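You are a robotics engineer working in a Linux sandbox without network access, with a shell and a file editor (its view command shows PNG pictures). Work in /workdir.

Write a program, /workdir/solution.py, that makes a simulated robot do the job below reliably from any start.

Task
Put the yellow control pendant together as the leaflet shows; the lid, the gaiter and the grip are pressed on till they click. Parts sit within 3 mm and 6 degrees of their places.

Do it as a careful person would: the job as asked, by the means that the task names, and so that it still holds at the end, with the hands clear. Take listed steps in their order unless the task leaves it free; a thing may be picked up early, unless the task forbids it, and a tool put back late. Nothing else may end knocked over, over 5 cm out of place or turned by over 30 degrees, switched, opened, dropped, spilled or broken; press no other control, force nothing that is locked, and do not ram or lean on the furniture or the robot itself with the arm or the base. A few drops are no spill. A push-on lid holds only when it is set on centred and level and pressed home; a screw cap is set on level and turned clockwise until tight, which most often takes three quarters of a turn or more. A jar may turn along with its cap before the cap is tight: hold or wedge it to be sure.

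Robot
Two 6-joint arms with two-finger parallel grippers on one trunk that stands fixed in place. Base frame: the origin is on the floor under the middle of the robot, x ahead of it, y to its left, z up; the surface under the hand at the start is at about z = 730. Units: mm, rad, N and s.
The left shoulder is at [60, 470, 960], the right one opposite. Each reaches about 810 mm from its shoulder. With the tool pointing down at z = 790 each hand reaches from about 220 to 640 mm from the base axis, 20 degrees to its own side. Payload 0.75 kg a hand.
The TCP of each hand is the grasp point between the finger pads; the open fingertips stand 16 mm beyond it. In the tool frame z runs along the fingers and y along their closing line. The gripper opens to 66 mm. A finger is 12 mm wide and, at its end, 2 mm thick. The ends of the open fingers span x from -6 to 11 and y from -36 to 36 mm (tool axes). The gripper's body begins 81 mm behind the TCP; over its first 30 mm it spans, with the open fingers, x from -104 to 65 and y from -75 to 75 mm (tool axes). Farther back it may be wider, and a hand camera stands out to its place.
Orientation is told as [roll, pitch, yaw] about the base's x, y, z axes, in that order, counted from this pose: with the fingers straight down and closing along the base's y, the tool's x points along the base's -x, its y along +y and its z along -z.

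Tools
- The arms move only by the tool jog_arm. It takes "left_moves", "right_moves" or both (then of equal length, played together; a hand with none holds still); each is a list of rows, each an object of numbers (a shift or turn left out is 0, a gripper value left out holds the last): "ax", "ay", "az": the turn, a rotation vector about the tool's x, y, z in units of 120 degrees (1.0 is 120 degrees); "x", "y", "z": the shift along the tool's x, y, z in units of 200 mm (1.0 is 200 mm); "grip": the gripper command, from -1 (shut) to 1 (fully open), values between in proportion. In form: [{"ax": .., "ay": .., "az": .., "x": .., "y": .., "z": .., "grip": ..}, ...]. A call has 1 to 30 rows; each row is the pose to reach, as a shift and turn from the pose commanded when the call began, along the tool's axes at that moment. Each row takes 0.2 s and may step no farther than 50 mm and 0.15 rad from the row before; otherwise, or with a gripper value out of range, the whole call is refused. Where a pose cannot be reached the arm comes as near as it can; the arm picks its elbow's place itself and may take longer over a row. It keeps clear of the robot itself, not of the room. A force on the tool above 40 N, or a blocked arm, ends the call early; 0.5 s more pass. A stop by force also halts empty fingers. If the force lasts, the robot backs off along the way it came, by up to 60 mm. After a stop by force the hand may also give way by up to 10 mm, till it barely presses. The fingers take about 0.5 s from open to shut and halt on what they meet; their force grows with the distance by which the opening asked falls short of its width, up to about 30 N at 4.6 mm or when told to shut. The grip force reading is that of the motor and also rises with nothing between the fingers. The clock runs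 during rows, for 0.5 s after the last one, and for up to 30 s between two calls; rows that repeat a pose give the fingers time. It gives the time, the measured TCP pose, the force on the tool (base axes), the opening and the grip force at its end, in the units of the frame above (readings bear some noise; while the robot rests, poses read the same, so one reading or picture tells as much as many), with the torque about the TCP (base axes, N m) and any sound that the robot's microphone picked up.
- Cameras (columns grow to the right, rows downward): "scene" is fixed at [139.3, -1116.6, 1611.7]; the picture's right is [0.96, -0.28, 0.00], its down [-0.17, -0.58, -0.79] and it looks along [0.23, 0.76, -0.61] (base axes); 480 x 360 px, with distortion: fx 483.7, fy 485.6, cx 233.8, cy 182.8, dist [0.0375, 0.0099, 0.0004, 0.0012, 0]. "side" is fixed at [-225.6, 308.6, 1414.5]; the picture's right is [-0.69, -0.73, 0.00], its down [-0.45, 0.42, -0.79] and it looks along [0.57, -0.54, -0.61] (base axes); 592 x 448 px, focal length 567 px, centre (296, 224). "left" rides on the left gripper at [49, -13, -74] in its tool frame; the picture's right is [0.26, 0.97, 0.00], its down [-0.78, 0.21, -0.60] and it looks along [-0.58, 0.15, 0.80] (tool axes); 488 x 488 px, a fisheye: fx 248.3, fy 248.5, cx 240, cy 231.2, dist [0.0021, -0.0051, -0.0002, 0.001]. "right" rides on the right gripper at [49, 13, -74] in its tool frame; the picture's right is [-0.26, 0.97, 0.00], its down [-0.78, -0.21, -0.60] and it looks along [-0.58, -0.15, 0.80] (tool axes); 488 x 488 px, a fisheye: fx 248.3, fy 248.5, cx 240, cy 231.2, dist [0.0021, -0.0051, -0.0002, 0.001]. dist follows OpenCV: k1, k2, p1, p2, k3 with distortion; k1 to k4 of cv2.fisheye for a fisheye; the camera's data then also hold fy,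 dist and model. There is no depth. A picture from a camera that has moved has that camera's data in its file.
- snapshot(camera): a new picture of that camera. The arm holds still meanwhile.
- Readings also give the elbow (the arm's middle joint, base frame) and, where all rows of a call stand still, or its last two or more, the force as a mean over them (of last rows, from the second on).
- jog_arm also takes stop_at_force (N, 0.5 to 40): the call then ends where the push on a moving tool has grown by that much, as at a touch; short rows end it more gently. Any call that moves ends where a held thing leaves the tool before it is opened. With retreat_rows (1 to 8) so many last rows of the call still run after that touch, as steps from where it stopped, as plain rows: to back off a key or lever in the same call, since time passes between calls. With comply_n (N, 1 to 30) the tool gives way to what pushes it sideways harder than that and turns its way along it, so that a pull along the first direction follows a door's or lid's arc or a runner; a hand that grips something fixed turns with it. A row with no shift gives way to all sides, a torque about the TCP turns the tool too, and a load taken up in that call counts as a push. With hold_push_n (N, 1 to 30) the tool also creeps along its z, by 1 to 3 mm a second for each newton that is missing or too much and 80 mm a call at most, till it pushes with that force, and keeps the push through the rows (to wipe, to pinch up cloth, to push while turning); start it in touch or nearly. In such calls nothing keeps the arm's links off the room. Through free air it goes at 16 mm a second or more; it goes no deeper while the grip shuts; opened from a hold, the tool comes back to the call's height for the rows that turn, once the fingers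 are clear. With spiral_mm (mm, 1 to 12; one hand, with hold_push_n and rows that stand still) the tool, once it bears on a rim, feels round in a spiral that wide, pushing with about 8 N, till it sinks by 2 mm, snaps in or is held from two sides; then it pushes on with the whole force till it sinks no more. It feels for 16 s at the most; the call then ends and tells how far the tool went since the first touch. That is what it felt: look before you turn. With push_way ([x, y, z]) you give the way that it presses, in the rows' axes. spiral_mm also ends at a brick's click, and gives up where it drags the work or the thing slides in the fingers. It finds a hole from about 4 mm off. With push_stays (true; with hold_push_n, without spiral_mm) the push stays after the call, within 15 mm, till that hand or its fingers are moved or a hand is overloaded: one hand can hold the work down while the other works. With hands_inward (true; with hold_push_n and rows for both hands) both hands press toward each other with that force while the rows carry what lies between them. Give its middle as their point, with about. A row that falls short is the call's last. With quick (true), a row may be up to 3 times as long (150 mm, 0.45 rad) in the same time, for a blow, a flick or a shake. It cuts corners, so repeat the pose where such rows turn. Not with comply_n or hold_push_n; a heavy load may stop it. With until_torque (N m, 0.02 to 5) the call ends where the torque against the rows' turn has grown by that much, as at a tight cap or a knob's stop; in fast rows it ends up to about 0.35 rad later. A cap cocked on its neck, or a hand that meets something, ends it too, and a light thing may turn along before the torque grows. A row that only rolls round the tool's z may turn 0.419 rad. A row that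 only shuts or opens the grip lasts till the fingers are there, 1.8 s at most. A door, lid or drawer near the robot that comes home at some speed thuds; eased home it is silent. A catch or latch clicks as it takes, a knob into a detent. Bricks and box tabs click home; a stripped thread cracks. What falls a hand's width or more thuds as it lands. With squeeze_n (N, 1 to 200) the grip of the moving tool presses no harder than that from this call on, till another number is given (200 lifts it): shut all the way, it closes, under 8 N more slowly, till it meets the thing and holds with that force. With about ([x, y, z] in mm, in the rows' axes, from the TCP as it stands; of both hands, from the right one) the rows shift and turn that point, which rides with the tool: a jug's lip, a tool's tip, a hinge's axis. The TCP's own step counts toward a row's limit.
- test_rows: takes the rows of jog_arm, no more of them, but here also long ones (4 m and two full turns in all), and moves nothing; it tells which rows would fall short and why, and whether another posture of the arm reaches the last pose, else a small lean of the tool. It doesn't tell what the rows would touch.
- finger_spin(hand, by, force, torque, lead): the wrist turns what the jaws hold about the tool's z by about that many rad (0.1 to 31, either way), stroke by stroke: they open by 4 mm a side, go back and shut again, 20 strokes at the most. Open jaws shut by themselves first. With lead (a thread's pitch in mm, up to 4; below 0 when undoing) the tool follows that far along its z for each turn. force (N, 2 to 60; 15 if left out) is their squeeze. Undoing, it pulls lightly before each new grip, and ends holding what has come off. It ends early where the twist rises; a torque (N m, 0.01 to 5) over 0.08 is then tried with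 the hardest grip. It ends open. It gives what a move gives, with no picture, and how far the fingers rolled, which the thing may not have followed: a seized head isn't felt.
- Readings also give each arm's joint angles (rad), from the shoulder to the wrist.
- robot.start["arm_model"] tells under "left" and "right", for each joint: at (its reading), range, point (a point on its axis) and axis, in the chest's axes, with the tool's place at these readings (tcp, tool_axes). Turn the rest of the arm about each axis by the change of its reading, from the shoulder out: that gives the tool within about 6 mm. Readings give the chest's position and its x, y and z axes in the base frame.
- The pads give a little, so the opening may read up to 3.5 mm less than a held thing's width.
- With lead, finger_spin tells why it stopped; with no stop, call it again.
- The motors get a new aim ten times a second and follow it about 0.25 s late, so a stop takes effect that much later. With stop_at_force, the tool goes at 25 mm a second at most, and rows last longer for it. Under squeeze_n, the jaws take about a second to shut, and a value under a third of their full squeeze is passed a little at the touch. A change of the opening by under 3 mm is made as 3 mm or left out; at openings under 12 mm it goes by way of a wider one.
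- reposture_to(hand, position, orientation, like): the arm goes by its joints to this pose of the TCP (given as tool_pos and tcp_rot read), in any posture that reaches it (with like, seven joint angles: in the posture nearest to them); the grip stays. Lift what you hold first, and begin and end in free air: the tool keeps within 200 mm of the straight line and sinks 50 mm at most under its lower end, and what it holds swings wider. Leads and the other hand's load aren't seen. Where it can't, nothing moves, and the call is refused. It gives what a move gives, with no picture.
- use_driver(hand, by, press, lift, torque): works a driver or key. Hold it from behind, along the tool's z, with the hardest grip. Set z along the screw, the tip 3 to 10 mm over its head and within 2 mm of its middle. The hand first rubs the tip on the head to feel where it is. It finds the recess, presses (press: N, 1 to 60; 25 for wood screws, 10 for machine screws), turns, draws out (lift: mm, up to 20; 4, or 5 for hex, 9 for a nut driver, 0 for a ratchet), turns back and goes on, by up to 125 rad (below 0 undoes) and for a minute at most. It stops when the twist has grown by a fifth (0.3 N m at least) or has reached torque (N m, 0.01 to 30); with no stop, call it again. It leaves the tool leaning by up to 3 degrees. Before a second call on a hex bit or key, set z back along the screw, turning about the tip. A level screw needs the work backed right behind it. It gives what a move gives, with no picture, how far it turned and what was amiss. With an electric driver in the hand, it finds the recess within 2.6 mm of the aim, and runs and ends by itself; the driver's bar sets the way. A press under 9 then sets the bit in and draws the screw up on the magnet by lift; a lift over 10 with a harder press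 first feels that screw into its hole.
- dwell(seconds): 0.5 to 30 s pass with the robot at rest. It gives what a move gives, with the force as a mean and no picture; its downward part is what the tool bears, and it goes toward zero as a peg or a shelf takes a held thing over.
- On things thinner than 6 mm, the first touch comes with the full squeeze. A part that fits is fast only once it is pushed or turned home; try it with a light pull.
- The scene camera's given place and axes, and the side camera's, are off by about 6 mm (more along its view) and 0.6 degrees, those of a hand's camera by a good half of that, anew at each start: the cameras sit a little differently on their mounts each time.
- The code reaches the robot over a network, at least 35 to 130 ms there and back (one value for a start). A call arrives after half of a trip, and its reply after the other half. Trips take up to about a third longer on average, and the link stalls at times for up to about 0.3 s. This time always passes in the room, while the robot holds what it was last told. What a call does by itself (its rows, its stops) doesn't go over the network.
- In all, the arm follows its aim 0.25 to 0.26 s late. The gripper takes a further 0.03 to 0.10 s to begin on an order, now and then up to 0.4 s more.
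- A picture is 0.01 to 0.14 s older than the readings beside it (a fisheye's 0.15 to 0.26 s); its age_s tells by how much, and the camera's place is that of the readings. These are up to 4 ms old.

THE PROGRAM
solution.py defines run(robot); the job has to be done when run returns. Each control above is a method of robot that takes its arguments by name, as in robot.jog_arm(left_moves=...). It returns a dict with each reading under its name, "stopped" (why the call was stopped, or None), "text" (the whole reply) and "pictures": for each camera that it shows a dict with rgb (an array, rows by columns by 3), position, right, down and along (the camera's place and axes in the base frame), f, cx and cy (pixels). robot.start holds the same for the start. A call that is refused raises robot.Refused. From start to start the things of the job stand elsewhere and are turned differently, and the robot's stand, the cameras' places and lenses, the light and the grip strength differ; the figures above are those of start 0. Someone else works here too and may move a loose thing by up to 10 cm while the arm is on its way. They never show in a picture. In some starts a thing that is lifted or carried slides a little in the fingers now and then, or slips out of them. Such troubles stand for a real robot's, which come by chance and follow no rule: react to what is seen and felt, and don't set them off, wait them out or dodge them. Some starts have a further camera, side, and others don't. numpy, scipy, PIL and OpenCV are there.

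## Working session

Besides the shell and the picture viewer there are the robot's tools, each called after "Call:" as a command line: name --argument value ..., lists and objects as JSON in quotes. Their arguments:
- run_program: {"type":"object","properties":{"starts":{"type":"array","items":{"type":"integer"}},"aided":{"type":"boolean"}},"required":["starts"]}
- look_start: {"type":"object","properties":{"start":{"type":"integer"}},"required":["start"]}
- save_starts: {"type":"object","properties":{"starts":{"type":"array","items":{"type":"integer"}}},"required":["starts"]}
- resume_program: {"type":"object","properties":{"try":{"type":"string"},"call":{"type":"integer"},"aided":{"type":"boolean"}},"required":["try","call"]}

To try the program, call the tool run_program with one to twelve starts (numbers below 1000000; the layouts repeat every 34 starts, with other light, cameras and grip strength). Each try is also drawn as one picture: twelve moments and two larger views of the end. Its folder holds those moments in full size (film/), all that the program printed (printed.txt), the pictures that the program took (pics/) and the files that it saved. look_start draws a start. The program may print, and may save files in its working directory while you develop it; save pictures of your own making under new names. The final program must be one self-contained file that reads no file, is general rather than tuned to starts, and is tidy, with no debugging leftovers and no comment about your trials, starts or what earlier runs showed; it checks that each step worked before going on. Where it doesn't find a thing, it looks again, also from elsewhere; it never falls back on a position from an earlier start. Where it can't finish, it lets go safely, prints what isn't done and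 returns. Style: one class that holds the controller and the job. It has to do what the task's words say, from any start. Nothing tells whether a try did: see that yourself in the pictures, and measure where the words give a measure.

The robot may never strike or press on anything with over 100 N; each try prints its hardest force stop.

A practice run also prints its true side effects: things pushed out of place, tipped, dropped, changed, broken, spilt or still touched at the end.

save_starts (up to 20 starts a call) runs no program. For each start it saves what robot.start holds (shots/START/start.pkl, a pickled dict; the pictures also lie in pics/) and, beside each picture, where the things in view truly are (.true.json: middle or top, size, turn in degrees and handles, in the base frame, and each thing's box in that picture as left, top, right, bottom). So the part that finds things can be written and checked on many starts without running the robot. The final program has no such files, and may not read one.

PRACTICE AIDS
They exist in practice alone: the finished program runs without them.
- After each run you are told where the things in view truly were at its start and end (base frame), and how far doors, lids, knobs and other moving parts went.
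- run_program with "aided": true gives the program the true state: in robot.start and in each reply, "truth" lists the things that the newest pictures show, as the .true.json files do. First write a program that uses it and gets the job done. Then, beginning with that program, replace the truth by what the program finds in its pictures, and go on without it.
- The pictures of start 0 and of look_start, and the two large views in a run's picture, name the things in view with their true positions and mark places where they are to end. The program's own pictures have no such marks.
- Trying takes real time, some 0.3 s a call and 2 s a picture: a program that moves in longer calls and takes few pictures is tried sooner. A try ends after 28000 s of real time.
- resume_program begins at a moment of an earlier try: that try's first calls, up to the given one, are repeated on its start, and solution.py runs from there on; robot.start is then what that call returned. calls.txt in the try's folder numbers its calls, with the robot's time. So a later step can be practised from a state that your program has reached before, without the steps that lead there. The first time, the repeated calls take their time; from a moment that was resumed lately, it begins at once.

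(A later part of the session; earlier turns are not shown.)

```bash
cd /workdir; cat src/d_arm.py src/e_shapes.py
```

```text
# ---------------------------------------------------------------- arms

JOINT_LIMITS = np.array([(-3.0, 3.0), (-1.7, 1.19), (0.45, 2.9), (-2.6, 2.6), (0.25, 2.15), (-2.98, 2.98)])
MOUNT_SPREAD = np.array([3, 3, 3, 0.008, 0.008, 0.008])
OFFSET_SPREAD = 0.03
WRIST_REACH = 597.0


def about_y(angle):
    c, s = np.cos(angle), np.sin(angle)
    return np.array([[c, 0, s], [0, 1, 0], [-s, 0, c]])


def about_z(angle):
    c, s = np.cos(angle), np.sin(angle)
    return np.array([[c, -s, 0], [s, c, 0], [0, 0, 1]])


class Arm:
    """What is known of one arm: its links, its readings, their errors and the seat of its camera."""

    def __init__(self, side, start):
        model = start["arm_model"][side]
        shoulder, elbow, wrist = np.array(model["point"])[[1, 3, 5]]
        self.side, self.shoulder = side, shoulder + start["chest position"]
        self.upper, self.fore, self.hand = norm(elbow - shoulder), norm(wrist - elbow), norm(model["tcp"] - wrist)
        self.crank = np.arcsin(np.cross(UP, unit(elbow - shoulder)) @ model["axis"][1]) - model["at"][1]
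        self.offsets, self.sightings, self.load = np.zeros(6), [], None
        self.read(start)
        self.aim = self.reading + self.sag(self.reading)
        self.mount = inverse(self.pose) @ Picture(start["pictures"][side]).pose
        self.finger_sighting = inverse(self.mount), np.diag(1 / MOUNT_SPREAD)
        self.elbow_way = 1

    def read(self, reply):
        axes = Rotation.from_euler("xyz", reply[self.side + "_tcp_rot"]).as_matrix() @ TOOL_DOWN
        self.reading = self.solve(frame(reply[self.side + "_tool_pos"], axes))
        self.opening = reply[self.side + "_grip_width"]
        self.force = np.array(reply.get(self.side + "_mean force", reply[self.side + "_ft_force"]))

    @property
    def angles(self):
        return self.reading + self.offsets

    @property
    def pose(self):
        return self.forward(self.angles)

    def forward(self, q):
        """The tool's pose at some joint angles."""
        waist = about_z(q[0])
        forearm = waist @ about_y(q[1] + q[2])
        axes = forearm @ about_z(q[3]) @ about_y(q[4]) @ about_z(q[5])
        elbow = self.shoulder + self.upper * (waist @ about_y(q[1] + self.crank))[:, 2]
        return frame(elbow + self.fore * forearm[:, 2] + self.hand * axes[:, 2], axes)

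    def solve(self, pose):
        """The joint angles of a pose; out of reach they are those of the stretched arm."""
        x, y, z = pose[:3, 3] - self.hand * pose[:3, 2] - self.shoulder
        cosine = (x * x + y * y + z * z - self.upper ** 2 - self.fore ** 2) / (2 * self.upper * self.fore)
        bend = np.arccos(min(1, max(-1, cosine)))
        rise = np.arctan2(self.fore * np.sin(bend), self.upper + self.fore * np.cos(bend))
        arm = np.arctan2(y, x), np.arctan2(np.hypot(x, y), z) - rise - self.crank, bend + self.crank
        wrist = (about_z(arm[0]) @ about_y(arm[1] + arm[2])).T @ pose[:3, :3]
        return np.array([*arm, np.arctan2(wrist[1, 2], wrist[0, 2]), np.arccos(min(1, max(-1, wrist[2, 2]))),
                         np.arctan2(wrist[2, 1], -wrist[2, 0])])

    def room(self, q):
        """How far the nearest joint is from the end of its range."""
        reading = q - self.offsets
        return float(min((reading - JOINT_LIMITS[:, 0]).min(), (JOINT_LIMITS[:, 1] - reading).min()))

    def spare(self, pose):
        """How much farther out than a pose the arm could reach."""
        x, y, z = apply(pose, [0, 0, -self.hand]) - self.shoulder
        return float(np.sqrt(max(WRIST_REACH ** 2 - z * z, 0)) - np.hypot(x, y))

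    def nearest(self, pose, inward=0.0):
        """The joint angles of a pose, drawn toward the shoulder as far as it is out of reach, or farther."""
        way = unit((apply(pose, [0, 0, -self.hand]) - self.shoulder) * [1, 1, 0])
        return self.solve(shifted(pose, way * min(self.spare(pose), -inward)))

    def rates(self, q):
        """How the tool's point moves with each joint."""
        place = self.forward(q)[:3, 3]
        return np.stack([(self.forward(q + 1e-4 * e)[:3, 3] - place) / 1e-4 for e in np.eye(6)], 1)

    def wrist(self, q):
        return apply(self.forward(q), [0, 0, -self.hand])

    def stretch(self, q):
        """The level distance from the shoulder to the wrist."""
        return self.upper * np.sin(q[1] + self.crank) + self.fore * np.sin(q[1] + q[2])

    def sag(self, q):
        """By how much the joints' aims must lead them to bear the arm's weight."""
        return np.array([0, -4.3e-5 * self.stretch(q), -0.009, 0, 0, 0])

    def play(self, q):
        """By how much the joints' aims must lead them to overcome friction."""
        return np.array([0.003, 2.5e-5 * self.stretch(q), 0.008, 0.0035, 0.0035, 0.0035])

    def misfits(self, change, case):
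        """How badly the sightings agree with a change to the offsets and the camera's seat."""
        offsets, mount = self.offsets + change[:6], self.mount @ step(change[6:12])
        seen, surety = self.finger_sighting
        misses = [offsets / OFFSET_SPREAD, surety @ gap(seen, inverse(mount))]
        for reading, seen, surety in self.sightings:
            misses.append(surety @ gap(seen, inverse(self.forward(reading + offsets) @ mount) @ case))
        return np.concatenate(misses)


# ---------------------------------------------------------------- the hand and the things

OPEN = 66.0
FINGERTIP = np.array([2.0, 0.0, 15.5])
BLADE = [(8.5, 0.1, 14.8), (-1.2, 0, 14.3), (8.5, 1.7, 14.8), (-1.2, 1.6, 14.3), (-26.6, 7.1, -57), (-26.6, 19, -57),
         (26.5, 6, -48.3), (18, 22, -32)]
KNUCKLE = [(19 + 8.9 * np.cos(a), y, -51.1 + 8.9 * np.sin(a)) for a in np.arange(12) * np.pi / 6 for y in (8, 26.4)]
ROOT = [(x, y, z) for x in (-17.7, 20) for y in (7.3, 26.4) for z in (-58, -85)]
PAD = [(x, y, z) for x in (-6, 6) for y in (0, 2) for z in (0, 15.5)]
HAND_POINTS = skin([box(BLACK, (-24, 24), (-77, 77), (-111, -78)), box(BLACK, (-36, 36), (-42, 42), (-200, -85)),
                    box(BLACK, (-116, -20), (-28, 28), (-155, -98)), box(BLACK, (20, 68), (-30, 30), (-100, -64))], 14)


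@lru_cache(maxsize=None)
def fingers(opening, pieces=(0, 1, 2)):
    """The two fingers in the tool's frame."""
    return [Hull(BLACK, (np.array((BLADE, KNUCKLE, ROOT, PAD)[piece]) + [0, opening / 2, 0]) * [1, side, 1])
            for piece in pieces for side in (-1, 1)]


@lru_cache(maxsize=None)
def finger_points(opening):
    return np.vstack([skin(fingers(opening, (0, 3)), 4), skin(fingers(opening, (1, 2)), 20)])


def walls(colour, outer, inner, zs, x=0.0):
    """A rectangular frame, given by its outer and inner half sizes."""
    return [solid for k in (-1, 1) for solid in (
        box(colour, (x - outer[0], x + outer[0]), (k * inner[1], k * outer[1]), zs),
        box(colour, (x + k * inner[0], x + k * outer[0]), (-inner[1], inner[1]), zs))]


def case_shape():
    solids = [box(PLATE, (-110, 110), (-48, 48), (0.8, 11.8)), box(YELLOW, (-87.2, 87.2), (-21.3, 21.3), (11.8, 16))]
    for k in (-1, 1):
        solids += [box(YELLOW, (-93.1, 93.1), (k * 21.3, k * 27.1), (11.8, 44)),
                   box(YELLOW, (-88.6, 88.6), (k * 21.3, k * 23), (44, 47.4)),
                   box(YELLOW, (k * 87.2, k * 93.1), (-21.3, 21.3), (11.8, 26)),
                   Round(MIRROR, 3, (16, 41.4), k * POST), Round(STEEL, 2.1, (41.4, 42.4), k * POST)]
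        for j in (-1, 1):
            solids += [box(YELLOW, (k * 87.2, k * 93.1), (j * 8.45, j * 21.3), (26, 44)),
                       box(YELLOW, (k * 87.2, k * 88.6), (j * 13.2, j * 21.3), (44, 47.4))]
    return solids


POST, KEYS, STICK = 62.0, -25.0, 36.0
TILTS = np.radians([0, -10, 10, -20, 20, -28, 28, -35, 35, -42, 42])


@dataclass
class Grasp:
    """Where the pads meet a part, which way they close, and how far the tips go past that point."""
    point: tuple
    heading: float
    width: float
    bite: float
    cost: float = 0.0
    seats: bool = True

    def pose(self, tilt):
        """The tool's pose in the part's frame."""
        axes = about_z(self.heading - np.pi / 2) @ about_y(tilt) @ TOOL_DOWN
        return frame(self.point, axes) @ frame(self.bite * UP - FINGERTIP)


@dataclass(eq=False)
class Hold:
    """A grasp at some tilt, with the tool's pose in the part's frame."""
    grasp: Grasp
    pose: np.ndarray
    cost: float


@dataclass
class Kind:
    """A kind of thing; it looks the same after a turn by a whole circle divided by its symmetry."""
    name: str
    solids: list
    symmetry: int = 1
    grasps: tuple = ()
    squeeze: float = 15.0
    entry: float = 0.0
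    hover: float = 0.0
    arrival: float = 0.0
    drop: float = 0.0

    def __post_init__(self):
        self.points = skin(self.solids, 9)
        self.turns = [frame(yaw=2 * np.pi * k / self.symmetry) for k in range(self.symmetry)]
        self.height = max(solid.high[2] for solid in self.solids)
        self.middle = UP * self.height / 2
        self.holds = [Hold(grasp, grasp.pose(tilt), grasp.cost + (tilt / 0.6) ** 2) for grasp in self.grasps for tilt in TILTS]


ROUND, ALONG, ACROSS = 24, (0.0, np.pi), (np.pi / 2, -np.pi / 2)
CASE = Kind("case", case_shape(), 2)
GROMMET = Kind(
    "slot grommet",
    [box(BLACK, (-3.4, 3.4), (-8.1, 8.1), (0.6, 17.6)), *(box(BLACK, (k * 3.4, k * 7.45), (-12, 12), (0.6, 17.6)) for k in (-1, 1))],
    2, [Grasp((0, 0, 10), 0, 15, 5), Grasp((0, 0, 13), 0, 15, 4, 0.2)], 20, entry=18, hover=25, arrival=30)
DAMPER = Kind(
    "damper ring", [Round(RED, 8, (0, 11.7), bore=3.5), Round(BLACK, 3.45, (0, 11.6))],
    ROUND, [Grasp((0, 0, 7.5), 0, 16, 3.5)], 5, entry=26.5, hover=31, arrival=38, drop=14)
BOARD = Kind(
    "joystick board",
    [box(GREEN, (-71, 71), (-18, 18), (0, 2.1), [(-POST, 0, 3.8), (POST, 0, 3.8)]),
     box(BLACK, (STICK - 11, STICK + 11), (-10.8, 10.8), (2.1, 14)), Round(MIRROR, 4, (14, 75), STICK),
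     *walls(WHITE, (26.6, 16.5), (23.7, 13.6), (2.1, 6), KEYS), *(Round(GOLD, 5.9, (2.1, 2.3), KEYS + x) for x in (-12, 12))],
    1, [Grasp((STICK, 0, 10), heading, 22, 4) for heading in ALONG + ACROSS], 30, entry=14.5, hover=23, arrival=30)
KEYPAD = Kind(
    "keypad",
    [box(GREY, (-23.1, 23.1), (-13.1, 13.1), (0.5, 4.2)), *(Round(GREY, 7.9, (4.2, 27.4), x) for x in (-12, 12))],
    2, [Grasp((12, 0, 21), heading, 16, 5) for heading in ACROSS], 15, entry=4, hover=7.5, arrival=25)
GASKET = Kind(
    "gasket", walls(BLUE, (93, 27), (89.2, 23.2), (1, 3.2)),
    2, [Grasp((x, 0, 2.5), heading, 54, 2, abs(x) / 300) for x in (0, 35, 70) for heading in ACROSS], 10,
    entry=4, hover=8, arrival=70)
LID = Kind(
    "lid",
    [box(YELLOW, (-93, 93), (-27, 27), (6.8, 11), [(KEYS - 12, 0, 9.5), (KEYS + 12, 0, 9.5), (STICK, 0, 11)]),
     Round(YELLOW, 14, (11, 15.5), STICK, bore=11)],
    1, [Grasp((x, 0, 9), heading, 54, 2.5, abs(x) / 150) for x in (0, -30, 30) for heading in ACROSS], 30,
    entry=7, hover=13, arrival=72)
GAITER = Kind(
    "gaiter",
    [Round(BLACK, 21.9, (0, 2.8)), Round(BLACK, 18.4, (2.8, 7)), Round(BLACK, (18.4, 10.1), (7, 27)), Round(BLACK, 7, (27, 33.8))],
    ROUND, [Grasp((0, 0, 31), 0, 14, 3)], 15, entry=24, hover=55, arrival=60)
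COLLAR = Kind(
    "collar", [Round(STEEL, 25.2, (9.2, 9.5), bore=19.6)],
    ROUND, [Grasp((0, 0, 5.5), 0, 50.5, 3.5)], 15, entry=5, hover=24, arrival=56)
GRIP = Kind(
    "grip",
    [Round(RED, (9.4, 12.4), (0, 4)), Round(RED, 12.4, (4, 20)), Round(RED, (12.4, 10.8), (20, 25)), Round(RED, (10.8, 6), (25, 27))],
    ROUND, [Grasp((0, 0, 14), 0, 25, 6)], 20, entry=15, hover=19, arrival=24)
REST = Kind("board rest", [box(WOOD, (-47, 47), (-75, 75), (0, 12))], 2)
LEAFLET = Kind("leaflet", [Hull(WHITE, [(x, y, z) for x in (-210, 210) for y, z in ((-96, 0), (96, 0), (57, 265))])])


@dataclass(eq=False)
class Thing:
    """A thing on the table; a part has its seat in the frame of the thing that takes it."""
    kind: Kind
    base: "Thing" = None
    seat: np.ndarray = None
    pose: np.ndarray = None
    placed: bool = False

    @property
    def goal(self):
        return self.base.pose @ self.seat


@dataclass
class Load:
    """A part in a hand, and its pose in the tool's frame."""
    thing: Thing
    pose: np.ndarray
    width: float


@dataclass
class Plan:
    """How an arm takes a part and sets it down, with the part's turn at both ends; with no spot it goes to its seat."""
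    cost: float
    arm: Arm
    hold: Hold
    margin: float
    first_turn: np.ndarray
    last_turn: np.ndarray
    spot: np.ndarray = None
```

```bash
cd /workdir; cat src/f_ctl.py src/g_plan.py src/h_job.py
```

```text
# ---------------------------------------------------------------- the controller and the job

ROW_UNITS = np.repeat([200.0, np.radians(120)], 3)
STIFFNESS = np.array([250e3, 280e3, 220e3, 75e3, 75e3, 75e3])
PARKS = {"left": (330, 300, 950), "right": (330, -330, 950)}
RELAY = (300, -30)
DETOUR = 1.0
SIGHT = unit([-0.25, 0, 0.97])


class Trouble(Exception):
    """A step did not go as it should."""


class PendantJob:
    """Puts the control pendant together."""

    def __init__(self, robot):
        self.robot = robot
        self.left, self.right = Arm("left", robot.start), Arm("right", robot.start)
        self.arms, self.phase = (self.right, self.left), 0
        self.case, self.rest, self.leaflet = Thing(CASE, placed=True), Thing(REST), Thing(LEAFLET)
        self.board = Thing(BOARD, self.case, frame((0, 0, 28)))
        self.lid = Thing(LID, self.case, frame((0, 0, 41)))
        self.parts = [*(Thing(GROMMET, self.case, frame((x, 0, 26))) for x in (-90, 90)),
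                      *(Thing(DAMPER, self.case, frame((x, 0, 16))) for x in (-POST, POST)),
                      self.board,
                      Thing(KEYPAD, self.board, frame((KEYS, 0, 2))),
                      Thing(GASKET, self.case, frame((0, 0, 44))),
                      self.lid,
                      Thing(GAITER, self.lid, frame((STICK, 0, 11))),
                      Thing(COLLAR, self.lid, frame((STICK, 0, 14))),
                      Thing(GRIP, self.board, frame((STICK, 0, 60)))]
        self.things = [self.case, self.rest, self.leaflet, *self.parts]

    def scene(self, *without):
        """The known things that are in no hand, as solids and poses."""
        held = [arm.load.thing for arm in self.arms if arm.load]
        return [(thing.kind.solids, thing.pose) for thing in self.things
                if thing.pose is not None and thing not in held and thing not in without]

    # ------------------------------------------------------------ moving

    def jog(self, arm, aims, grip=None, **options):
        """Send the arm through some commanded poses; tells whether it got through them."""
        for first in range(0, len(aims), 30):
            origin, rows = arm.forward(arm.aim), []
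            for aim in aims[first:first + 30]:
                change = (gap(origin, aim) / ROW_UNITS).round(7)
                rows.append(dict(zip(("x", "y", "z", "ax", "ay", "az"), change.tolist())))
                if grip is not None:
                    rows[-1]["grip"] = float(np.clip(2 * grip / OPEN - 1, -1, 1))
            self.reply = self.robot.jog_arm(**{arm.side + "_moves": rows}, **options)
            arm.read(self.reply)
            if self.reply["stopped"]:
                arm.aim = arm.reading
                return False
            arm.aim = arm.solve(aim)
        return True

    def steer(self, arm, aims, **options):
        """Move the joints' aims through some values, in steps that fit a row."""
        poses, last = [], arm.aim
        for aim in aims:
            probes = [arm.forward(q) for q in np.linspace(last, aim, 7)]
            steps = [gap(a, b) for a, b in zip(probes, probes[1:])]
            count = int(6 * max(max(norm(s[:3]) / 42, norm(s[3:]) / 0.125) for s in steps)) + 1
            poses += [arm.forward(q) for q in np.linspace(last, aim, count + 1)[1:]]
            last = aim
        return self.jog(arm, poses + poses[-1:], **options)

    def follow(self, arm, path, **options):
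        """Move through some joint angles in free air, making up for the joints' sag and play."""
        rest, play = arm.reading + arm.sag(arm.reading), arm.play(arm.reading)
        arm.aim = np.clip(arm.aim, rest - 1.4 * play, rest + 1.4 * play)
        slack, last, aims = (arm.aim - rest) / play, arm.angles, []
        for q in path:
            slack = np.where(np.abs(q - last) > 0.002, np.sign(q - last), slack)
            aims.append(q - arm.offsets + arm.sag(q) + slack * arm.play(q))
            last = q
        return self.steer(arm, aims, **options)

    def shifted_aim(self, arm, shift):
        """The commanded pose, not turned, that shifts the tool by so much in base axes."""
        origin, place = arm.forward(arm.aim), arm.pose[:3, 3]
        effects = [arm.forward(arm.angles + arm.solve(shifted(origin, 0.1 * e)) - arm.aim)[:3, 3] - place for e in np.eye(3)]
        return shifted(origin, np.linalg.solve(np.transpose(effects), 0.1 * np.asarray(shift, float)))

    def slide(self, arm, shift, pace=8.0, **options):
        """Go on by a shift without turning; the joints keep their play if it continues the last move."""
        origin, goal = arm.forward(arm.aim), self.shifted_aim(arm, shift)
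        shares = np.linspace(0, 1, int(norm(shift) / pace) + 2)[1:]
        return self.jog(arm, [shifted(origin, (goal - origin)[:3, 3] * s) for s in [*shares, 1]], **options)

    def swing(self, arm, aim, **options):
        """Come to a commanded pose from above and from one side, so that the play is always taken up alike."""
        q = arm.solve(aim)
        back = (2 * arm.play(q) + [0.004, 0.008, 0.006, 0, 0, 0]) * [-1, -1, -arm.elbow_way, 0, 0, 0]

        def away(shares):
            return shifted(aim, arm.wrist(q + back * [*shares, 0, 0, 0]) - arm.wrist(q))

        shares = [(0, 1, 0), (1, 1, 1), (1, 1, 1), (0.3, 1, 0.3), (0, 1, 0), (0, 0.5, 0), (0, 0.15, 0), (0, 0, 0), (0, 0, 0)]
        return self.jog(arm, [away(s) for s in shares], **options)

    def settle(self, arm, target, near=0.4, square=0.009, **options):
        """Bring the tool to a pose in free air, ready to go straight down from it."""
        q = arm.solve(target)
        arm.elbow_way = 1 if arm.wrist(q)[2] - 8 > arm.shoulder[2] else -1
        aim = q - arm.offsets + arm.sag(q) + arm.play(q) * [1, 1, arm.elbow_way, 0, -1, 0]
        self.follow(arm, [arm.solve(shifted(target, 6 * UP))], **options)
        self.swing(arm, arm.forward(aim))
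        for _ in range(6):
            miss = gap(arm.pose, target)
            if norm(miss[:3]) < near and norm(miss[3:]) < square:
                break
            self.correct(arm, target, square)

    def correct(self, arm, target, square=0.009):
        """One step toward a near pose; a small turn is left out, since turning unsettles the wrist."""
        if norm(gap(arm.pose, target)[3:]) > square:
            return self.swing(arm, arm.forward(arm.aim + arm.solve(target) - arm.angles))
        return self.swing(arm, self.shifted_aim(arm, (target - arm.pose)[:3, 3]))

    def wiggle(self, arm, size, twist):
        """Rub the tool's tip to and fro in all directions, with the wrist alone, and twist it a little."""
        origin, aims = arm.forward(arm.aim), []
        hand = arm.hand * origin[:3, 2]
        for row in range(1, 28):
            self.phase += 1
            shift = size * np.sin(row * np.pi / 3) * about_z(0.125 * self.phase)[:, 0]
            rock = np.cross(hand, shift) / arm.hand ** 2
            rock[2] = twist * np.sin(0.73 * self.phase) * (row < 27)
            aims.append(frame(origin[:3, 3] + shift, turn(rock) @ origin[:3, :3]))
        return self.jog(arm, aims + [origin])

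    def room_at(self, arm, pose, scene):
        """How far the hand and its load would be from the things at a pose."""
        points = [HAND_POINTS, finger_points(round(arm.opening))]
        if arm.load:
            points.append(apply(arm.load.pose, arm.load.thing.kind.points))
        return clearance(apply(pose, np.vstack(points)), scene)

    def travel(self, arm, target, **options):
        """Go up, across and down to a pose, high enough to clear all things."""
        start, scene = arm.pose, self.scene()

        def leg(pose, height, inward):
            rise = height - pose[2, 3]
            return [arm.nearest(shifted(pose, UP * rise * s), inward * s ** 3) for s in np.linspace(0, 1, int(rise / 25) + 2)]

        ways, lowest = [], max(start[2, 3], target[2, 3])
        for rise, inward in ((0, 0), (20, 0), (45, 0), (70, 0), (100, 0), (45, 60), (100, 70), (130, 140), (200, 200)):
            up, down = leg(start, lowest + rise, inward), leg(target, lowest + rise, inward)[::-1]
            across = np.linspace(up[-1], down[0], int(np.abs(up[-1] - down[0]) @ [600, 600, 300, 200, 200, 100] / 25) + 2)
            ways.append((min(self.room_at(arm, arm.forward(q), scene) for q in across), [*up[1:], *down]))
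            if ways[-1][0] > 20:
                break
        room, path = max(ways, key=lambda way: way[0])
        self.note('travel', arm.side, target[:3, 3], len(ways), room)
        if not self.follow(arm, path, **options):
            raise Trouble(f"the {arm.side} arm was stopped on its way: {self.reply['stopped']}")

    def park(self, arm):
        if norm(arm.pose[:3, 3] - PARKS[arm.side]) > 30:
            self.travel(arm, frame(PARKS[arm.side], TOOL_DOWN), grip=OPEN)

    def press(self, arm, forces):
        """Push straight down with each of some forces in turn, and ease off; tells whether that clicked."""
        rest = arm.aim
        lead = arm.rates(arm.angles).T @ -UP / STIFFNESS
        start, clicked = arm.pose, False
        for force in forces:
            self.steer(arm, np.linspace(arm.aim, rest + force * lead, 5)[1:])
            clicked = any(sound in self.reply["text"] for sound in ("snap", "click"))
            self.note('press', force, (arm.pose - start)[:3, 3], gap(start, arm.pose)[3:] * 1e3, arm.force, arm.opening)
            if clicked or self.reply["stopped"]:
                break
        self.steer(arm, np.linspace(arm.aim, rest, 4)[1:])
        self.note('eased', (arm.pose - start)[:3, 3], arm.force)
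        return clicked

    def grip(self, arm, opening, **options):
        return self.jog(arm, [arm.forward(arm.aim)] * 3, grip=opening, **options)

    # ------------------------------------------------------------ looking

    def look(self, arm):
        """A picture of a hand's camera, with its true pose and with the fingers marked."""
        picture = Picture(self.robot.snapshot(camera=arm.side)["pictures"][arm.side])
        picture.reading, picture.pose = arm.reading, arm.pose @ arm.mount
        picture.hide(fingers(round(arm.opening)), arm.pose)
        return picture

    def find_fingers(self, arm):
        """Learn the seat of a hand's camera from the outline of its fingers."""
        information, reaches = np.diag(MOUNT_SPREAD ** -2.0), (22, 15, 10, 6, 4, 2.5, 1.5)
        for opening in (24, OPEN):
            self.grip(arm, opening)
            picture = self.look(arm)
            picture.hidden[:HAND_ROW] = 0
            tool, agreement, information = fit_shape(picture, fingers(round(arm.opening)), arm.pose, information, reaches=reaches)
            arm.mount = inverse(tool) @ picture.pose
            self.note('fingers', arm.side, agreement, arm.mount[:3, 3])
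        arm.finger_sighting = inverse(arm.mount), surety(information, [0.3, 0.3, 0.3, 0.005, 0.005, 0.005])

    def calibrate(self):
        """Fit both arms' offsets, their cameras' seats and the case's pose to all sightings of the case."""
        def misfits(change):
            case = self.case.pose @ step(change[:6])
            return np.r_[case[2, :2] / 0.001, (case[2, 3] - TABLE_HEIGHT) / 0.5,
                         self.right.misfits(change[6:18], case), self.left.misfits(change[18:], case)]

        scale = np.repeat([1, 0.01, *2 * [0.01, 0.01, 1, 0.01]], 3)
        change = least_squares(misfits, np.zeros(30), loss="soft_l1", x_scale=scale, max_nfev=8).x
        self.case.pose = self.case.pose @ step(change[:6])
        for arm, part in zip(self.arms, np.split(change[6:], 2)):
            arm.offsets, arm.mount = arm.offsets + part[:6], arm.mount @ step(part[6:])
        self.note('calib', np.degrees(self.right.offsets), np.degrees(self.left.offsets), self.case.pose[:3, 3], np.degrees(heading(self.case.pose)), misfits(np.zeros(30))[3:].std())

    def viewpoint(self, arm, point, distance, axes):
        """The tool's pose, with the given axes, from which its camera sees a point well."""
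        return frame(point - axes @ (arm.mount[:3, 3] + distance * SIGHT), axes)

    # ------------------------------------------------------------ planning

    def pose_cost(self, arm, tool, opening, above, scene):
        """How awkward it is to work at a pose and to come down to it; infinite where that can't be done."""
        top = shifted(tool, above * UP)
        spare = min(arm.spare(tool), arm.spare(top))
        room = min(arm.room(arm.solve(tool)), arm.room(arm.solve(top))) if spare > 0 else 0
        if room < 0.07:
            return np.inf
        tips, hand = apply(tool, finger_points(round(opening))), apply(tool, HAND_POINTS)
        tip_room = clearance(tips, scene, 6)
        hand_room = min(clearance(hand, scene, 25), hand[:, 2].min() - TABLE_HEIGHT)
        if tip_room < 0.3 or hand_room < 7:
            return np.inf
        return (max(0, 1 - spare / 30) ** 2 + max(0, 1 - room / 0.4) ** 2
                + (1 - tip_room / 6) ** 2 * 1.5 + (1 - hand_room / 25) ** 2)

    def ways(self, arm, kind, pose, holds, scene, above, margins):
        """For each hold that the arm can have on a part at a pose: its cost, the part's turn and the fingers' margin."""
        found = {}
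        for hold in holds:
            width = hold.grasp.width
            cost, k, margin = min((self.pose_cost(arm, pose @ turn @ hold.pose, width + 2 * margin, above, scene) - margin / 25, k, margin)
                                  for k, turn in enumerate(kind.turns) for margin in {min(m, (OPEN - width) / 2) for m in margins})
            if cost < np.inf:
                found[hold] = cost, kind.turns[k], margin
        return found

    def free_spots(self, thing, scene):
        """Poses in which a part can stand on the table, clear of other things, the best placed first."""
        kind = thing.kind
        places = [(x, y, TABLE_HEIGHT) for x in range(215, 560, 25) for y in range(-400, 200, 25)]
        yaws = np.arange(0, 2 * np.pi / kind.symmetry - 0.01, np.pi / 8)
        for place in sorted(places, key=lambda place: norm(np.subtract(place[:2], RELAY))):
            for yaw in yaws:
                spot = frame(place, yaw=yaw)
                points = apply(spot, kind.points)
                if self.table.outer_distance(points).max() < 0 and clearance(points, scene, 13) > 12:
                    yield spot

    def plan(self, thing):
        """The next move of a part: to its seat if an arm can do that well, or else to a better spot on the table."""
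        kind, scene = thing.kind, self.scene(thing)

        def picks(arm, pose, holds):
            return self.ways(arm, kind, pose, holds, scene, 25, (3, 8))

        def moves(arm, first, last, spot=None):
            return [Plan(hold.cost + first[hold][0] + last[hold][0], arm, hold, first[hold][2], first[hold][1], last[hold][1], spot)
                    for hold in first if hold in last]

        def best(plans):
            return min(plans, key=lambda plan: plan.cost, default=None)

        starts = {arm: picks(arm, thing.pose, kind.holds) for arm in self.arms}
        seats = self.ways(self.right, kind, shifted(thing.goal, kind.drop * UP),
                          [hold for hold in kind.holds if hold.grasp.seats], scene, kind.hover + 8, (1.5,))
        if not seats:
            raise Trouble(f"the seat of the {kind.name} is out of reach")
        ideal = min(hold.cost + way[0] for hold, way in seats.items())
        plans = moves(self.right, starts[self.right], seats)
        tried = 0
        for spot in self.free_spots(thing, scene) if any(starts.values()) else ():
            if plans and best(plans).cost < ideal + DETOUR + tried / 40:
                break
            second = best(moves(self.right, picks(self.right, spot, seats), seats))
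            for arm in self.arms if second else ():
                first = best(moves(arm, starts[arm], self.ways(arm, kind, spot, starts[arm], scene, 25, (3,)), spot))
                if first:
                    first.cost += second.cost + DETOUR
                    plans.append(first)
            tried += 1
        if not plans:
            raise Trouble(f"the {kind.name} is out of reach")
        return best(plans)

    # ------------------------------------------------------------ seeing things

    def refit(self, thing, picture, reaches=(12, 8, 5, 3, 1.5)):
        """Fit a loose thing's pose to a picture; tells how well they agree."""
        spread = (4, 4, 2, 0.08, 0.08, 0.1) if thing.kind is BOARD else (4, 4, 0.3, 0.003, 0.003, 0.1)
        thing.pose, agreement, _ = fit_shape(picture, thing.kind.solids, thing.pose, spread, self.scene(thing), reaches)
        return agreement

    def see_load(self, arm, picture):
        """Fit the pose of a held part in the fingers."""
        load = arm.load
        prior = information_in(load.pose, (1.5, 0.3, 0.7, 0.01, 0.04, 0.02), FINGERTIP)
        pose, agreement, _ = fit_shape(picture, load.thing.kind.solids, arm.pose @ load.pose, prior, self.scene())
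        self.note('load', agreement, gap(load.pose, inverse(arm.pose) @ pose) * [1, 1, 1, 1e3, 1e3, 1e3])
        load.pose = inverse(arm.pose) @ pose
        return agreement

    def see_work(self, arm, picture):
        """Where the case seems to stand, seen from this posture of the arm, as a change to its known pose."""
        solids = [Moved(solid, inverse(self.case.pose) @ thing.pose)
                  for thing in self.things if thing.placed for solid in thing.kind.solids]
        scene = self.scene(*(thing for thing in self.things if thing.placed))
        if arm.load:
            scene.append((arm.load.thing.kind.solids, arm.pose @ arm.load.pose))
        pose, agreement, _ = fit_shape(picture, solids, self.case.pose, (1.5, 1.5, 1, 0.004, 0.004, 0.01), scene)
        self.note('work', agreement, gap(self.case.pose, pose) * [1, 1, 1, 1e3, 1e3, 1e3])
        return pose @ inverse(self.case.pose)

    # ------------------------------------------------------------ handling parts

    def take(self, thing, plan):
        """Pick a part up."""
        arm, kind, grasp = plan.arm, thing.kind, plan.hold.grasp

        def tool(height):
            return shifted(thing.pose @ plan.first_turn @ plan.hold.pose, height * UP)

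        sunk = kind.height - grasp.point[2] + grasp.bite
        self.travel(arm, tool(sunk + 25), grip=OPEN)
        before = thing.pose
        agreement = self.refit(thing, self.look(arm))
        self.note('pick', kind.name, agreement, gap(before, thing.pose), np.degrees(lean(plan.hold.pose)))
        approach = min(sunk, 14) + 3
        self.follow(arm, [arm.nearest(tool(h)) for h in np.linspace(sunk + 20, approach + 6, 4)], grip=grasp.width + 2 * plan.margin)
        self.settle(arm, tool(approach), near=1.5, square=0.02)
        self.slide(arm, (tool(-0.4) - arm.pose)[:3, 3] * UP)
        self.note('at grasp', gap(arm.pose, tool(0)), arm.force)
        self.grip(arm, 0, squeeze_n=kind.squeeze)
        self.note('closed', arm.opening, self.reply[arm.side + '_grasp_force'], gap(arm.pose, tool(0)), arm.force)
        nominal = inverse(plan.hold.pose)
        off = apply(inverse(arm.pose) @ thing.pose @ plan.first_turn, grasp.point) - apply(nominal, grasp.point)
        arm.load = Load(thing, shifted(nominal, off * [1, 0, 1]), arm.opening)
        self.follow(arm, [arm.nearest(tool(h)) for h in (3, 12, 30)])
        if kind is not GASKET:
            self.see_load(arm, self.look(arm))

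    def let_go(self, arm, rise):
        """Open a little and go straight up."""
        load = arm.load
        load.thing.pose = arm.pose @ load.pose
        self.grip(arm, min(OPEN, load.width + 6))
        arm.load = None
        self.follow(arm, [arm.nearest(shifted(arm.pose, h * UP)) for h in np.linspace(0, rise, 5)[1:]])

    def set_aside(self, plan):
        """Stand the held part on the table."""
        arm = plan.arm
        target = plan.spot @ plan.last_turn @ inverse(arm.load.pose)
        self.travel(arm, shifted(target, 20 * UP))
        self.settle(arm, shifted(target, 8 * UP), near=1.5)
        self.slide(arm, ((target - arm.pose)[2, 3] - 1.5) * UP)
        self.note('aside', gap(arm.pose, target), arm.force)
        thing = arm.load.thing
        self.let_go(arm, thing.kind.height + 15)
        thing.pose = frame([*thing.pose[:2, 3], TABLE_HEIGHT], yaw=heading(thing.pose))

    def insert(self, thing, plan):
        """Bring the held part to its seat."""
        arm, kind = plan.arm, thing.kind
        drift = np.eye(4)

        def tool(height):
            return shifted(drift @ thing.goal @ plan.last_turn, height * UP) @ inverse(arm.load.pose)

        def miss():
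            part, goal = arm.pose @ arm.load.pose, drift @ thing.goal @ plan.last_turn
            return np.r_[part[:3, 3] - goal[:3, 3], turn_vector(part[:3, :3] @ goal[:3, :3].T) * 1e3]

        def lower(height):
            self.slide(arm, height * UP - miss()[:3] * [0.6, 0.6, 1])
            self.note('down', height, miss(), arm.force, self.reply['stopped'], arm.opening)

        self.travel(arm, tool(max(kind.arrival, kind.hover + 6)))
        self.settle(arm, tool(kind.hover), near=1.5)
        picture = self.look(arm)
        self.see_load(arm, picture)
        drift = self.see_work(arm, picture)
        self.note('hover', miss())
        for _ in range(4):
            if norm(miss()[:2]) < 0.5 and norm(miss()[3:]) < 12:
                break
            self.correct(arm, arm.pose @ step(0.8 * gap(arm.pose, tool(kind.hover))), 0.009)
            self.note('   ', miss())
        if kind.hover > kind.entry + 12:
            lower(kind.entry + 6)
        lower(kind.entry + 1)
        for height in sorted({kind.entry - 3.5, max(kind.entry - 8, kind.drop), kind.drop}, reverse=True):
            lower(height - 1.5)
            for size in (2, 3, 4, 5):
                if miss()[2] < height + 1:
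                    break
                self.wiggle(arm, size, 0.012 * size / 3)
                self.note('wiggle', size, miss(), arm.force, arm.opening)
            else:
                self.note('BLOCKED')
                break
        if kind in (LID, GAITER, GRIP):
            self.press(arm, (5, 10, 15, 20, 25, 30))
            self.note('pressed', miss())
        self.see_load(arm, self.look(arm))
        self.note('end', miss())
        self.let_go(arm, kind.arrival + 10)
        thing.pose = thing.goal
        thing.placed = True
        self.grip(arm, OPEN)
        picture = self.look(arm)
        drift = self.see_work(arm, picture)
        pose, agreement, _ = fit_shape(picture, kind.solids, drift @ thing.pose, (2, 2, 2, .05, .05, .05), self.scene(thing))
        self.note('placed', agreement, gap(drift @ thing.pose, pose))

    def mark_table(self):
        """The table surely reaches over all that stands on it."""
        feet = np.vstack([apply(thing.pose, thing.kind.points) for thing in self.things
                          if thing.pose is not None and thing is not self.board])
        self.table = Hull(TABLE, [(x, y, z) for x, y in feet[ConvexHull(feet[:, :2]).vertices, :2] for z in (0, 2000)])
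```

```bash
cd /workdir; cat eng.py; cat mos.py; cat t9.py; cat solution.py; ls runs; cat runs/015_start28/calls.txt | tail -80
```

```text
import glob
_src=''.join(open(_f).read() for _f in sorted(glob.glob('/workdir/src/*.py')))
import os,linecache
_fn='/workdir/_all.py'; linecache.cache[_fn]=(len(_src),None,_src.splitlines(True),_fn)
exec(compile(_src,_fn,'exec'))
np.set_printoptions(precision=2,suppress=True,linewidth=200)
def _fmt(a):
    if isinstance(a,(float,np.floating)): return '%.3g'%a if abs(a)<10 else '%.1f'%a
    return str(a)
PendantJob.note=lambda self,*a: print('[%s]'%getattr(self,'reply',{}).get('time',0),*map(_fmt,a))
import dv,pickle
def draw(pic,items,s=2,scene=(),gam=0.8,box=None):
    im=np.clip(255*(dv.up(pic.rgb,s).clip(0,255)/255.)**gam,0,255).astype(np.uint8)
    for k,(sol,T) in enumerate(items):
        o=Outline(pic,sol,T,[x for j,x in enumerate(items) if j!=k]+list(scene))
        if not len(o.points): continue
        o.search(T,1.5); m=o.misses(T)
        for u,mm,w in zip(o.pixels,m,o.quality):
            cv2.circle(im,(int(round(((u[0]+.5)*s-.5)*8)),int(round(((u[1]+.5)*s-.5)*8))),7,(0,255,0) if abs(mm)<0.8 and w>0.3 else (255,0,255),-1,cv2.LINE_AA,3)
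    if box is not None: im=im[box[1]*s:box[3]*s,box[0]*s:box[2]*s]
    return im[::-1,::-1] if pic.fisheye else im
def tpose(t): return frame([t['centre'][0],t['centre'][1],t['foot_top_z'][0]],yaw=np.radians(t['yaw']))
def thing(e,n,i=0): return [t for t in e if t['name']==n][i]
def simple_mask(pic):
    d=(pic.rgb.max(2)<62).astype(np.uint8)
    d=cv2.morphologyEx(d,cv2.MORPH_OPEN,np.ones((5,5)))
    n,l=cv2.connectedComponents(d); m=(l==l[2,2])|(l==l[485,2])|(l==l[485,485])|(l==l[2,485])
    return cv2.dilate(m.astype(np.uint8),np.ones((5,5)))
def multifit(model,par,free,views,rounds=(4,3,2,1.5,1.5),spread=(5,5,5,.1,.1,.1),verbose=True):
    """views: list of [pic,pose,scene]; fits the poses and the model's free dims."""
    par=dict(par)
    for reach in rounds:
        sol=model(**par); H=np.zeros((len(free),)*2); g=np.zeros(len(free)); ag=[]
        for v in views:
            pic,T,scene=v[:3]
            T,a,inf=fit_shape(pic,sol,T,spread,scene,reaches=(reach,)); v[1]=T; ag.append(a)
            if not free: continue
            o=Outline(pic,sol,T,scene)
            if len(o.points)<8: continue
            o.search(T,reach); m=o.misses(T)
            w=o.weight/(1+(m/max(.5,reach/4))**2)**2
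            J=np.stack([(o.misses(T@step(n))-m)/n.sum() for n in np.diag([.02]*3+[2e-4]*3)],1)
            eye=apply(inverse(T),pic.pose[:3,3]); K=[]
            from scipy.spatial import cKDTree
            def allp(sl):
                out=[]
                for s0,s1 in zip(sol,sl):
                    e=s1.edges(eye,0.1); out+= [x[0] for x in e]
                return np.vstack(out)
            P0=allp(sol); t0=cKDTree(P0); q0=P0[t0.query(o.points)[1]]
            def pr(P): return np.sum(pic.project(apply(T,P))*o.across,1)
            for f in free:
                p2=dict(par); p2[f]+=0.25; P1=allp(model(**p2)); q1=P1[cKDTree(P1).query(q0)[1]]
                K.append((pr(q1)-pr(q0))/0.25)
            K=np.array(K).T; K[np.abs(K)<0.15]=0
            A=J.T@(w[:,None]*J)+np.diag(np.array(spread,float)**-2.)*.8; B=J.T@(w[:,None]*K)
            H+=K.T@(w[:,None]*K)-B.T@np.linalg.solve(A,B); g+=K.T@(w*m)-B.T@np.linalg.solve(A,J.T@(w*m))
        if free:
            d=-np.linalg.solve(H+np.eye(len(free))*1,g); sd=np.sqrt(np.diag(np.linalg.inv(H+np.eye(len(free))*1)))
            for f,x in zip(free,d): par[f]+=float(np.clip(x,-1.5,1.5))
        if verbose: print(reach,'agree %.2f'%np.mean(ag),{f:round(par[f],2) for f in free})
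    if free and verbose: print('sd',dict(zip(free,sd.round(2).tolist())))
    return par
def aspic(d):
    p=Picture.__new__(Picture); p.__dict__=dict(d); p.rgb=p.rgb.astype(np.float32); return p
def gam(im,g=.75,top=255.): return np.clip(255*(np.clip(im,0,255)/top)**g,0,255).astype(np.uint8)
def crop(p,P,half,size=300,img=None,s=1):
    u=p.project(np.array(P,float)); r=max(8,half*p.focal[0]/norm(P-p.pose[:3,3]))
    k=size/(2*r); M=np.array([[-k,0,size/2+k*u[0]],[0,-k,size/2+k*u[1]]])
    return cv2.warpAffine(gam(p.rgb),M,(size,size),flags=cv2.INTER_CUBIC),M
def show(p,items,P,half,size=300,scene=()):
    im,M=crop(p,P,half,size)
    for k,(sol,T) in enumerate(items):
        o=Outline(p,sol,T,[x for j,x in enumerate(items) if j!=k]+list(scene),spacing=2)
        if not len(o.points): continue
        o.search(T,1.5); m=o.misses(T)
        for u,mm,w in zip(o.pixels@M[:,:2].T+M[:,2],m,o.quality):
            cv2.circle(im,(int(u[0]*8),int(u[1]*8)),8,(0,255,0) if abs(mm)<0.8 and w>0.3 else (255,0,255),-1,cv2.LINE_AA,3)
    return im
NAMES={'slot grommet':GROMMET,'damper ring':DAMPER,'joystick board':BOARD,'rubber keypad':KEYPAD,'lid gasket':GASKET,'pendant lid':LID,'stick gaiter':GAITER,'clamp collar':COLLAR,'stick grip':GRIP,'pendant case':CASE,'wooden board rest':REST,'pendant leaflet':LEAFLET}
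def fill(J,tr):
    for t in tr:
        if t['name'] in NAMES:
            for th in J.things:
                if th.kind is NAMES[t['name']] and th.pose is None: th.pose=tpose(t); break
class Spy:
    """counts calls, prints sounds, stops and truth changes"""
    def __init__(s,robot,n=0): s.robot=robot; s.start=robot.start; s.Refused=robot.Refused; s.n=n; s.pics=0; s.last={}; s.truth=robot.start.get('truth')
    def __getattr__(s,name):
        f=getattr(s.robot,name)
        def g(**k):
            s.n+=1; r=f(**k)
            if r.get('stopped'): print('   STOP',s.n,r['stopped'])
            for l in r.get('text','').splitlines():
                if re.search('sound|click|thud|heard|microph',l,re.I): print('   SOUND',s.n,l[:200])
            for h in ('left','right'):
                w=r.get(h+'_grip_width')
                if w is not None and name=='jog_arm' and 'grip' not in (k.get(h+'_moves') or [{}])[0] and abs(w-s.last.get(h,w))>.3: print('   WIDTH',s.n,h,s.last[h],'->',w,r[h+'_grasp_force'],'t',r['time'])
                if w is not None: s.last[h]=w
            if name=='snapshot':
                s.pics+=1
                if r.get('truth'): s.truth=r['truth']
            return r
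        return g
import re
def true_seats(J,names=None):
    tr=J.robot.truth
    if not tr: return
    try: J.robot.case=tpose(thing(tr,'pendant case'))
    except Exception: pass
    for t in tr:
        if t['name'] in NAMES and NAMES[t['name']].grasps and (names is None or NAMES[t['name']] in names):
            print('   TRUE',t['name'],apply(inverse(J.robot.case),t['centre']),'yaw',wrap(t['yaw']-np.degrees(heading(J.robot.case)),360),'tilt',t['tilt'],t['foot_top_z'])
def checkpoint(J,name):
    r=J.robot; J.robot=None
    for t in J.things: t.kind=t.kind.name
    pickle.dump((J,r.n),open(f'ck_{name}.pkl','wb')); KINDS={k.name:k for k in NAMES.values()}
    for t in J.things: t.kind=KINDS[t.kind]
    J.robot=r; print('CHECKPOINT',name,'call',r.n)
def restore(robot,f):
    J,n=pickle.load(open(f,'rb')); KINDS={k.name:k for k in NAMES.values()}
    for t in J.things: t.kind=KINDS[t.kind]
    J.robot=Spy(robot,n); return J
_fit=fit_shape; _count=[0]
def overlays(on=True):
    def fit(picture,solids,guess,spread,scene=(),*a,**k):
        r=_fit(picture,solids,guess,spread,scene,*a,**k)
        if picture.fisheye:
            P=apply(r[0],np.mean([s.middle for s in solids],0)); half=max(22,1.15*max(norm(apply(r[0],s.middle)-P)+s.radius*.8 for s in solids))
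            im=show(picture,[(solids,r[0])],P,min(half,norm(P-picture.pose[:3,3])*.85),330,scene); _count[0]+=1
            cv2.putText(im,'%d: %.2f'%(_count[0],r[1]),(4,16),0,.5,(255,255,255),1); dv.save('f%03d.jpg'%_count[0],im); print('  fit#%d'%_count[0],end=' ')
        return r
    globals()['fit_shape']=fit if on else _fit

def axes(az,tilt,yaw): return about_z(az)@about_y(-tilt)@about_z(yaw-az)@TOOL_DOWN
def aided_start(robot,left=True):
    J=PendantJob(Spy(robot)); R,L=J.right,J.left; fill(J,robot.start['truth']); J.mark_table()
    J.park(L); J.park(R); J.find_fingers(R)
    def cal(arm,views):
        for d,tilt,side,yaw in views:
            P=J.case.pose[:3,3]+30*UP; az=np.arctan2(*(P-arm.shoulder)[1::-1]); T=J.viewpoint(arm,P,d,axes(az+side,tilt,az+yaw))
            if arm.room(arm.solve(T))<.03: print('skip'); continue
            J.travel(arm,T); p=J.look(arm); n=len(arm.sightings)
            T,a,inf=fit_shape(p,CASE.solids,J.case.pose,(15,15,15,.08,.08,.08),reaches=(24,18,12,8,6,4,2.5,1.5) if n<2 else (8,5,3,1.5))
            print('case',a,gap(J.case.pose,T))
            if a>.35: arm.sightings.append((p.reading,inverse(p.pose)@T,surety(inf,[.15]*3+[.001]*3))); J.calibrate()
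    c0=J.case.pose
    cal(R,[(260,0,0,-.7),(220,0,0,.8),(200,.5,0,0),(200,.45,1.5,-1.5),(200,.45,-1.5,1.5),(200,.3,3.1,-2.3)])
    if left:
        J.park(R); J.find_fingers(L); cal(L,[(330,.5,0,0),(330,.6,0,1.2),(330,.6,0,-1.2)]); J.park(L)
    E=levelled(J.case.pose@inverse(c0)); E[2,3]=0
    for t in J.things[1:]:
        if t.pose is not None: t.pose=E@t.pose
    return J
import sys,cv2,dv,glob
d=sorted(glob.glob('runs/'+sys.argv[1]+'*'))[-1]; ids=[]
for a in sys.argv[2:]:
    ids+=list(range(int(a.split('-')[0]),int(a.split('-')[-1])+1))
ims=[cv2.imread(f'{d}/f{i:03d}.jpg')[:,:,::-1] for i in ids]
dv.save('v/a.png',dv.tile(ims,4 if len(ims)!=6 else 3))
from eng import *
import time,sys
T=pickle.load(open('truth_all.pkl','rb'))
class R: pass
def job(s):
    r=R(); r.start=pickle.load(open(f'shots/{s}/start.pkl','rb')); J=PendantJob(r); fill(J,T[s]); J.mark_table(); return J
if __name__=='__main__':
  for s in (map(int,sys.argv[1:]) if sys.argv[1:] else range(34)):
    J=job(s); out=[]; t0=time.time()
    for p in J.parts:
        o=p.kind.name[-4:]
        try:
            for k in range(3):
                pl=J.plan(p); o+=' %s%.1f/%d'%(pl.arm.side[0],pl.cost,round(np.degrees(lean(pl.hold.pose))))
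                if pl.spot is None: break
                p.pose=pl.spot; o+='>(%d,%d,%d)'%(*pl.spot[:2,3],np.degrees(heading(pl.spot)))
            if k or pl.cost>1.5: out.append(o)
        except Trouble as e: out.append(o+' XXX '+str(e)[:10])
        p.pose=p.goal
    print(s,'%.0fs'%(time.time()-t0),' | '.join(out),flush=True)
import sys; sys.path.insert(0,'/workdir')
from eng import *
def run(robot):
    J=PendantJob(robot); R=J.right; J.park(J.left); J.travel(R,frame([380,-300,880],TOOL_DOWN))
    def test(arm,Ts):
        rows=[dict(zip(("x","y","z","ax","ay","az"),(gap(arm.forward(arm.aim),T)/ROW_UNITS).tolist())) for T in Ts]
        return robot.test_rows(**{arm.side+'_moves':rows})['text']
    out=[]
    for yaw in np.radians([0,45,90,135,180,-135,-90,-45]):
        for tilt in np.radians([0,-28,28]):
            for z in (748,790,830):
                if z==830 and tilt: continue
                A=about_z(yaw)@about_y(tilt)@TOOL_DOWN; T=lambda x:frame([x,-300,z],A)
                q=R.solve(T(380))
                if R.room(q)<.05 or R.room(R.solve(T(230)))<.02: continue
                path=[R.forward(a) for a in np.linspace(R.aim,q,5)[1:]]
                lo,hi=120,376
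                t=test(R,path)
                if 'every' not in t: print('skip',np.degrees([yaw,tilt]),z,t[:120]); continue
                why=''
                while hi-lo>2:
                    m=(lo+hi)/2; t=test(R,path+[T(m)])
                    if 'every' in t: hi=m
                    else: lo=m; why=t
                print(np.degrees([yaw,tilt]),z,hi,why[40:100]); out.append((T(hi),why))
    pickle.dump(out,open('limits.pkl','wb'))
003_start0
004_start28
005_start9
006_start9
007_start14
007_start9
008_start9
009_start9
010_start9
011_start9
012_start9
013_start9
014_start28
015_start28
016_start28
017_start28
160 274.7 s jog_arm
161 275.6 s jog_arm
162 278.0 s jog_arm
163 278.0 s snapshot
164 280.6 s jog_arm
165 281.6 s jog_arm
166 282.6 s jog_arm
167 283.5 s jog_arm
168 283.6 s snapshot
169 286.2 s jog_arm
170 287.8 s jog_arm
171 289.1 s jog_arm
172 289.2 s snapshot
173 292.9 s jog_arm
174 293.0 s snapshot
175 294.6 s jog_arm
176 295.6 s jog_arm
177 297.9 s jog_arm
178 300.3 s jog_arm
179 302.7 s jog_arm
180 303.6 s jog_arm
181 307.6 s jog_arm
182 308.9 s jog_arm
183 315.5 s jog_arm
184 316.3 s jog_arm
185 317.9 s jog_arm
186 320.3 s jog_arm
187 322.7 s jog_arm
188 325.0 s jog_arm
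189 327.4 s jog_arm
190 327.4 s snapshot
191 330.1 s jog_arm
192 332.4 s jog_arm
193 333.4 s jog_arm
194 334.9 s jog_arm
195 341.0 s jog_arm
196 342.0 s jog_arm
197 342.0 s snapshot
198 344.5 s jog_arm
199 346.4 s jog_arm
200 347.7 s jog_arm
201 347.8 s snapshot
202 351.1 s jog_arm
203 351.1 s snapshot
204 351.9 s jog_arm
205 352.7 s jog_arm
206 355.0 s jog_arm
207 355.8 s jog_arm
208 356.5 s jog_arm
209 357.3 s jog_arm
210 358.0 s jog_arm
211 358.8 s jog_arm
212 359.6 s jog_arm
213 360.3 s jog_arm
214 361.9 s jog_arm
215 363.2 s jog_arm
216 363.2 s snapshot
217 366.9 s jog_arm
218 368.1 s jog_arm
219 370.4 s jog_arm
220 372.8 s jog_arm
221 375.1 s jog_arm
222 375.2 s snapshot
223 377.8 s jog_arm
224 380.2 s jog_arm
225 381.1 s jog_arm
226 382.1 s jog_arm
227 383.0 s jog_arm
228 384.6 s jog_arm
229 386.1 s jog_arm
230 387.7 s jog_arm
231 389.3 s jog_arm
232 390.8 s jog_arm
233 392.4 s jog_arm
234 393.7 s jog_arm
235 393.8 s snapshot
236 395.2 s jog_arm
237 396.7 s jog_arm
238 398.1 s jog_arm
239 398.1 s snapshot
```

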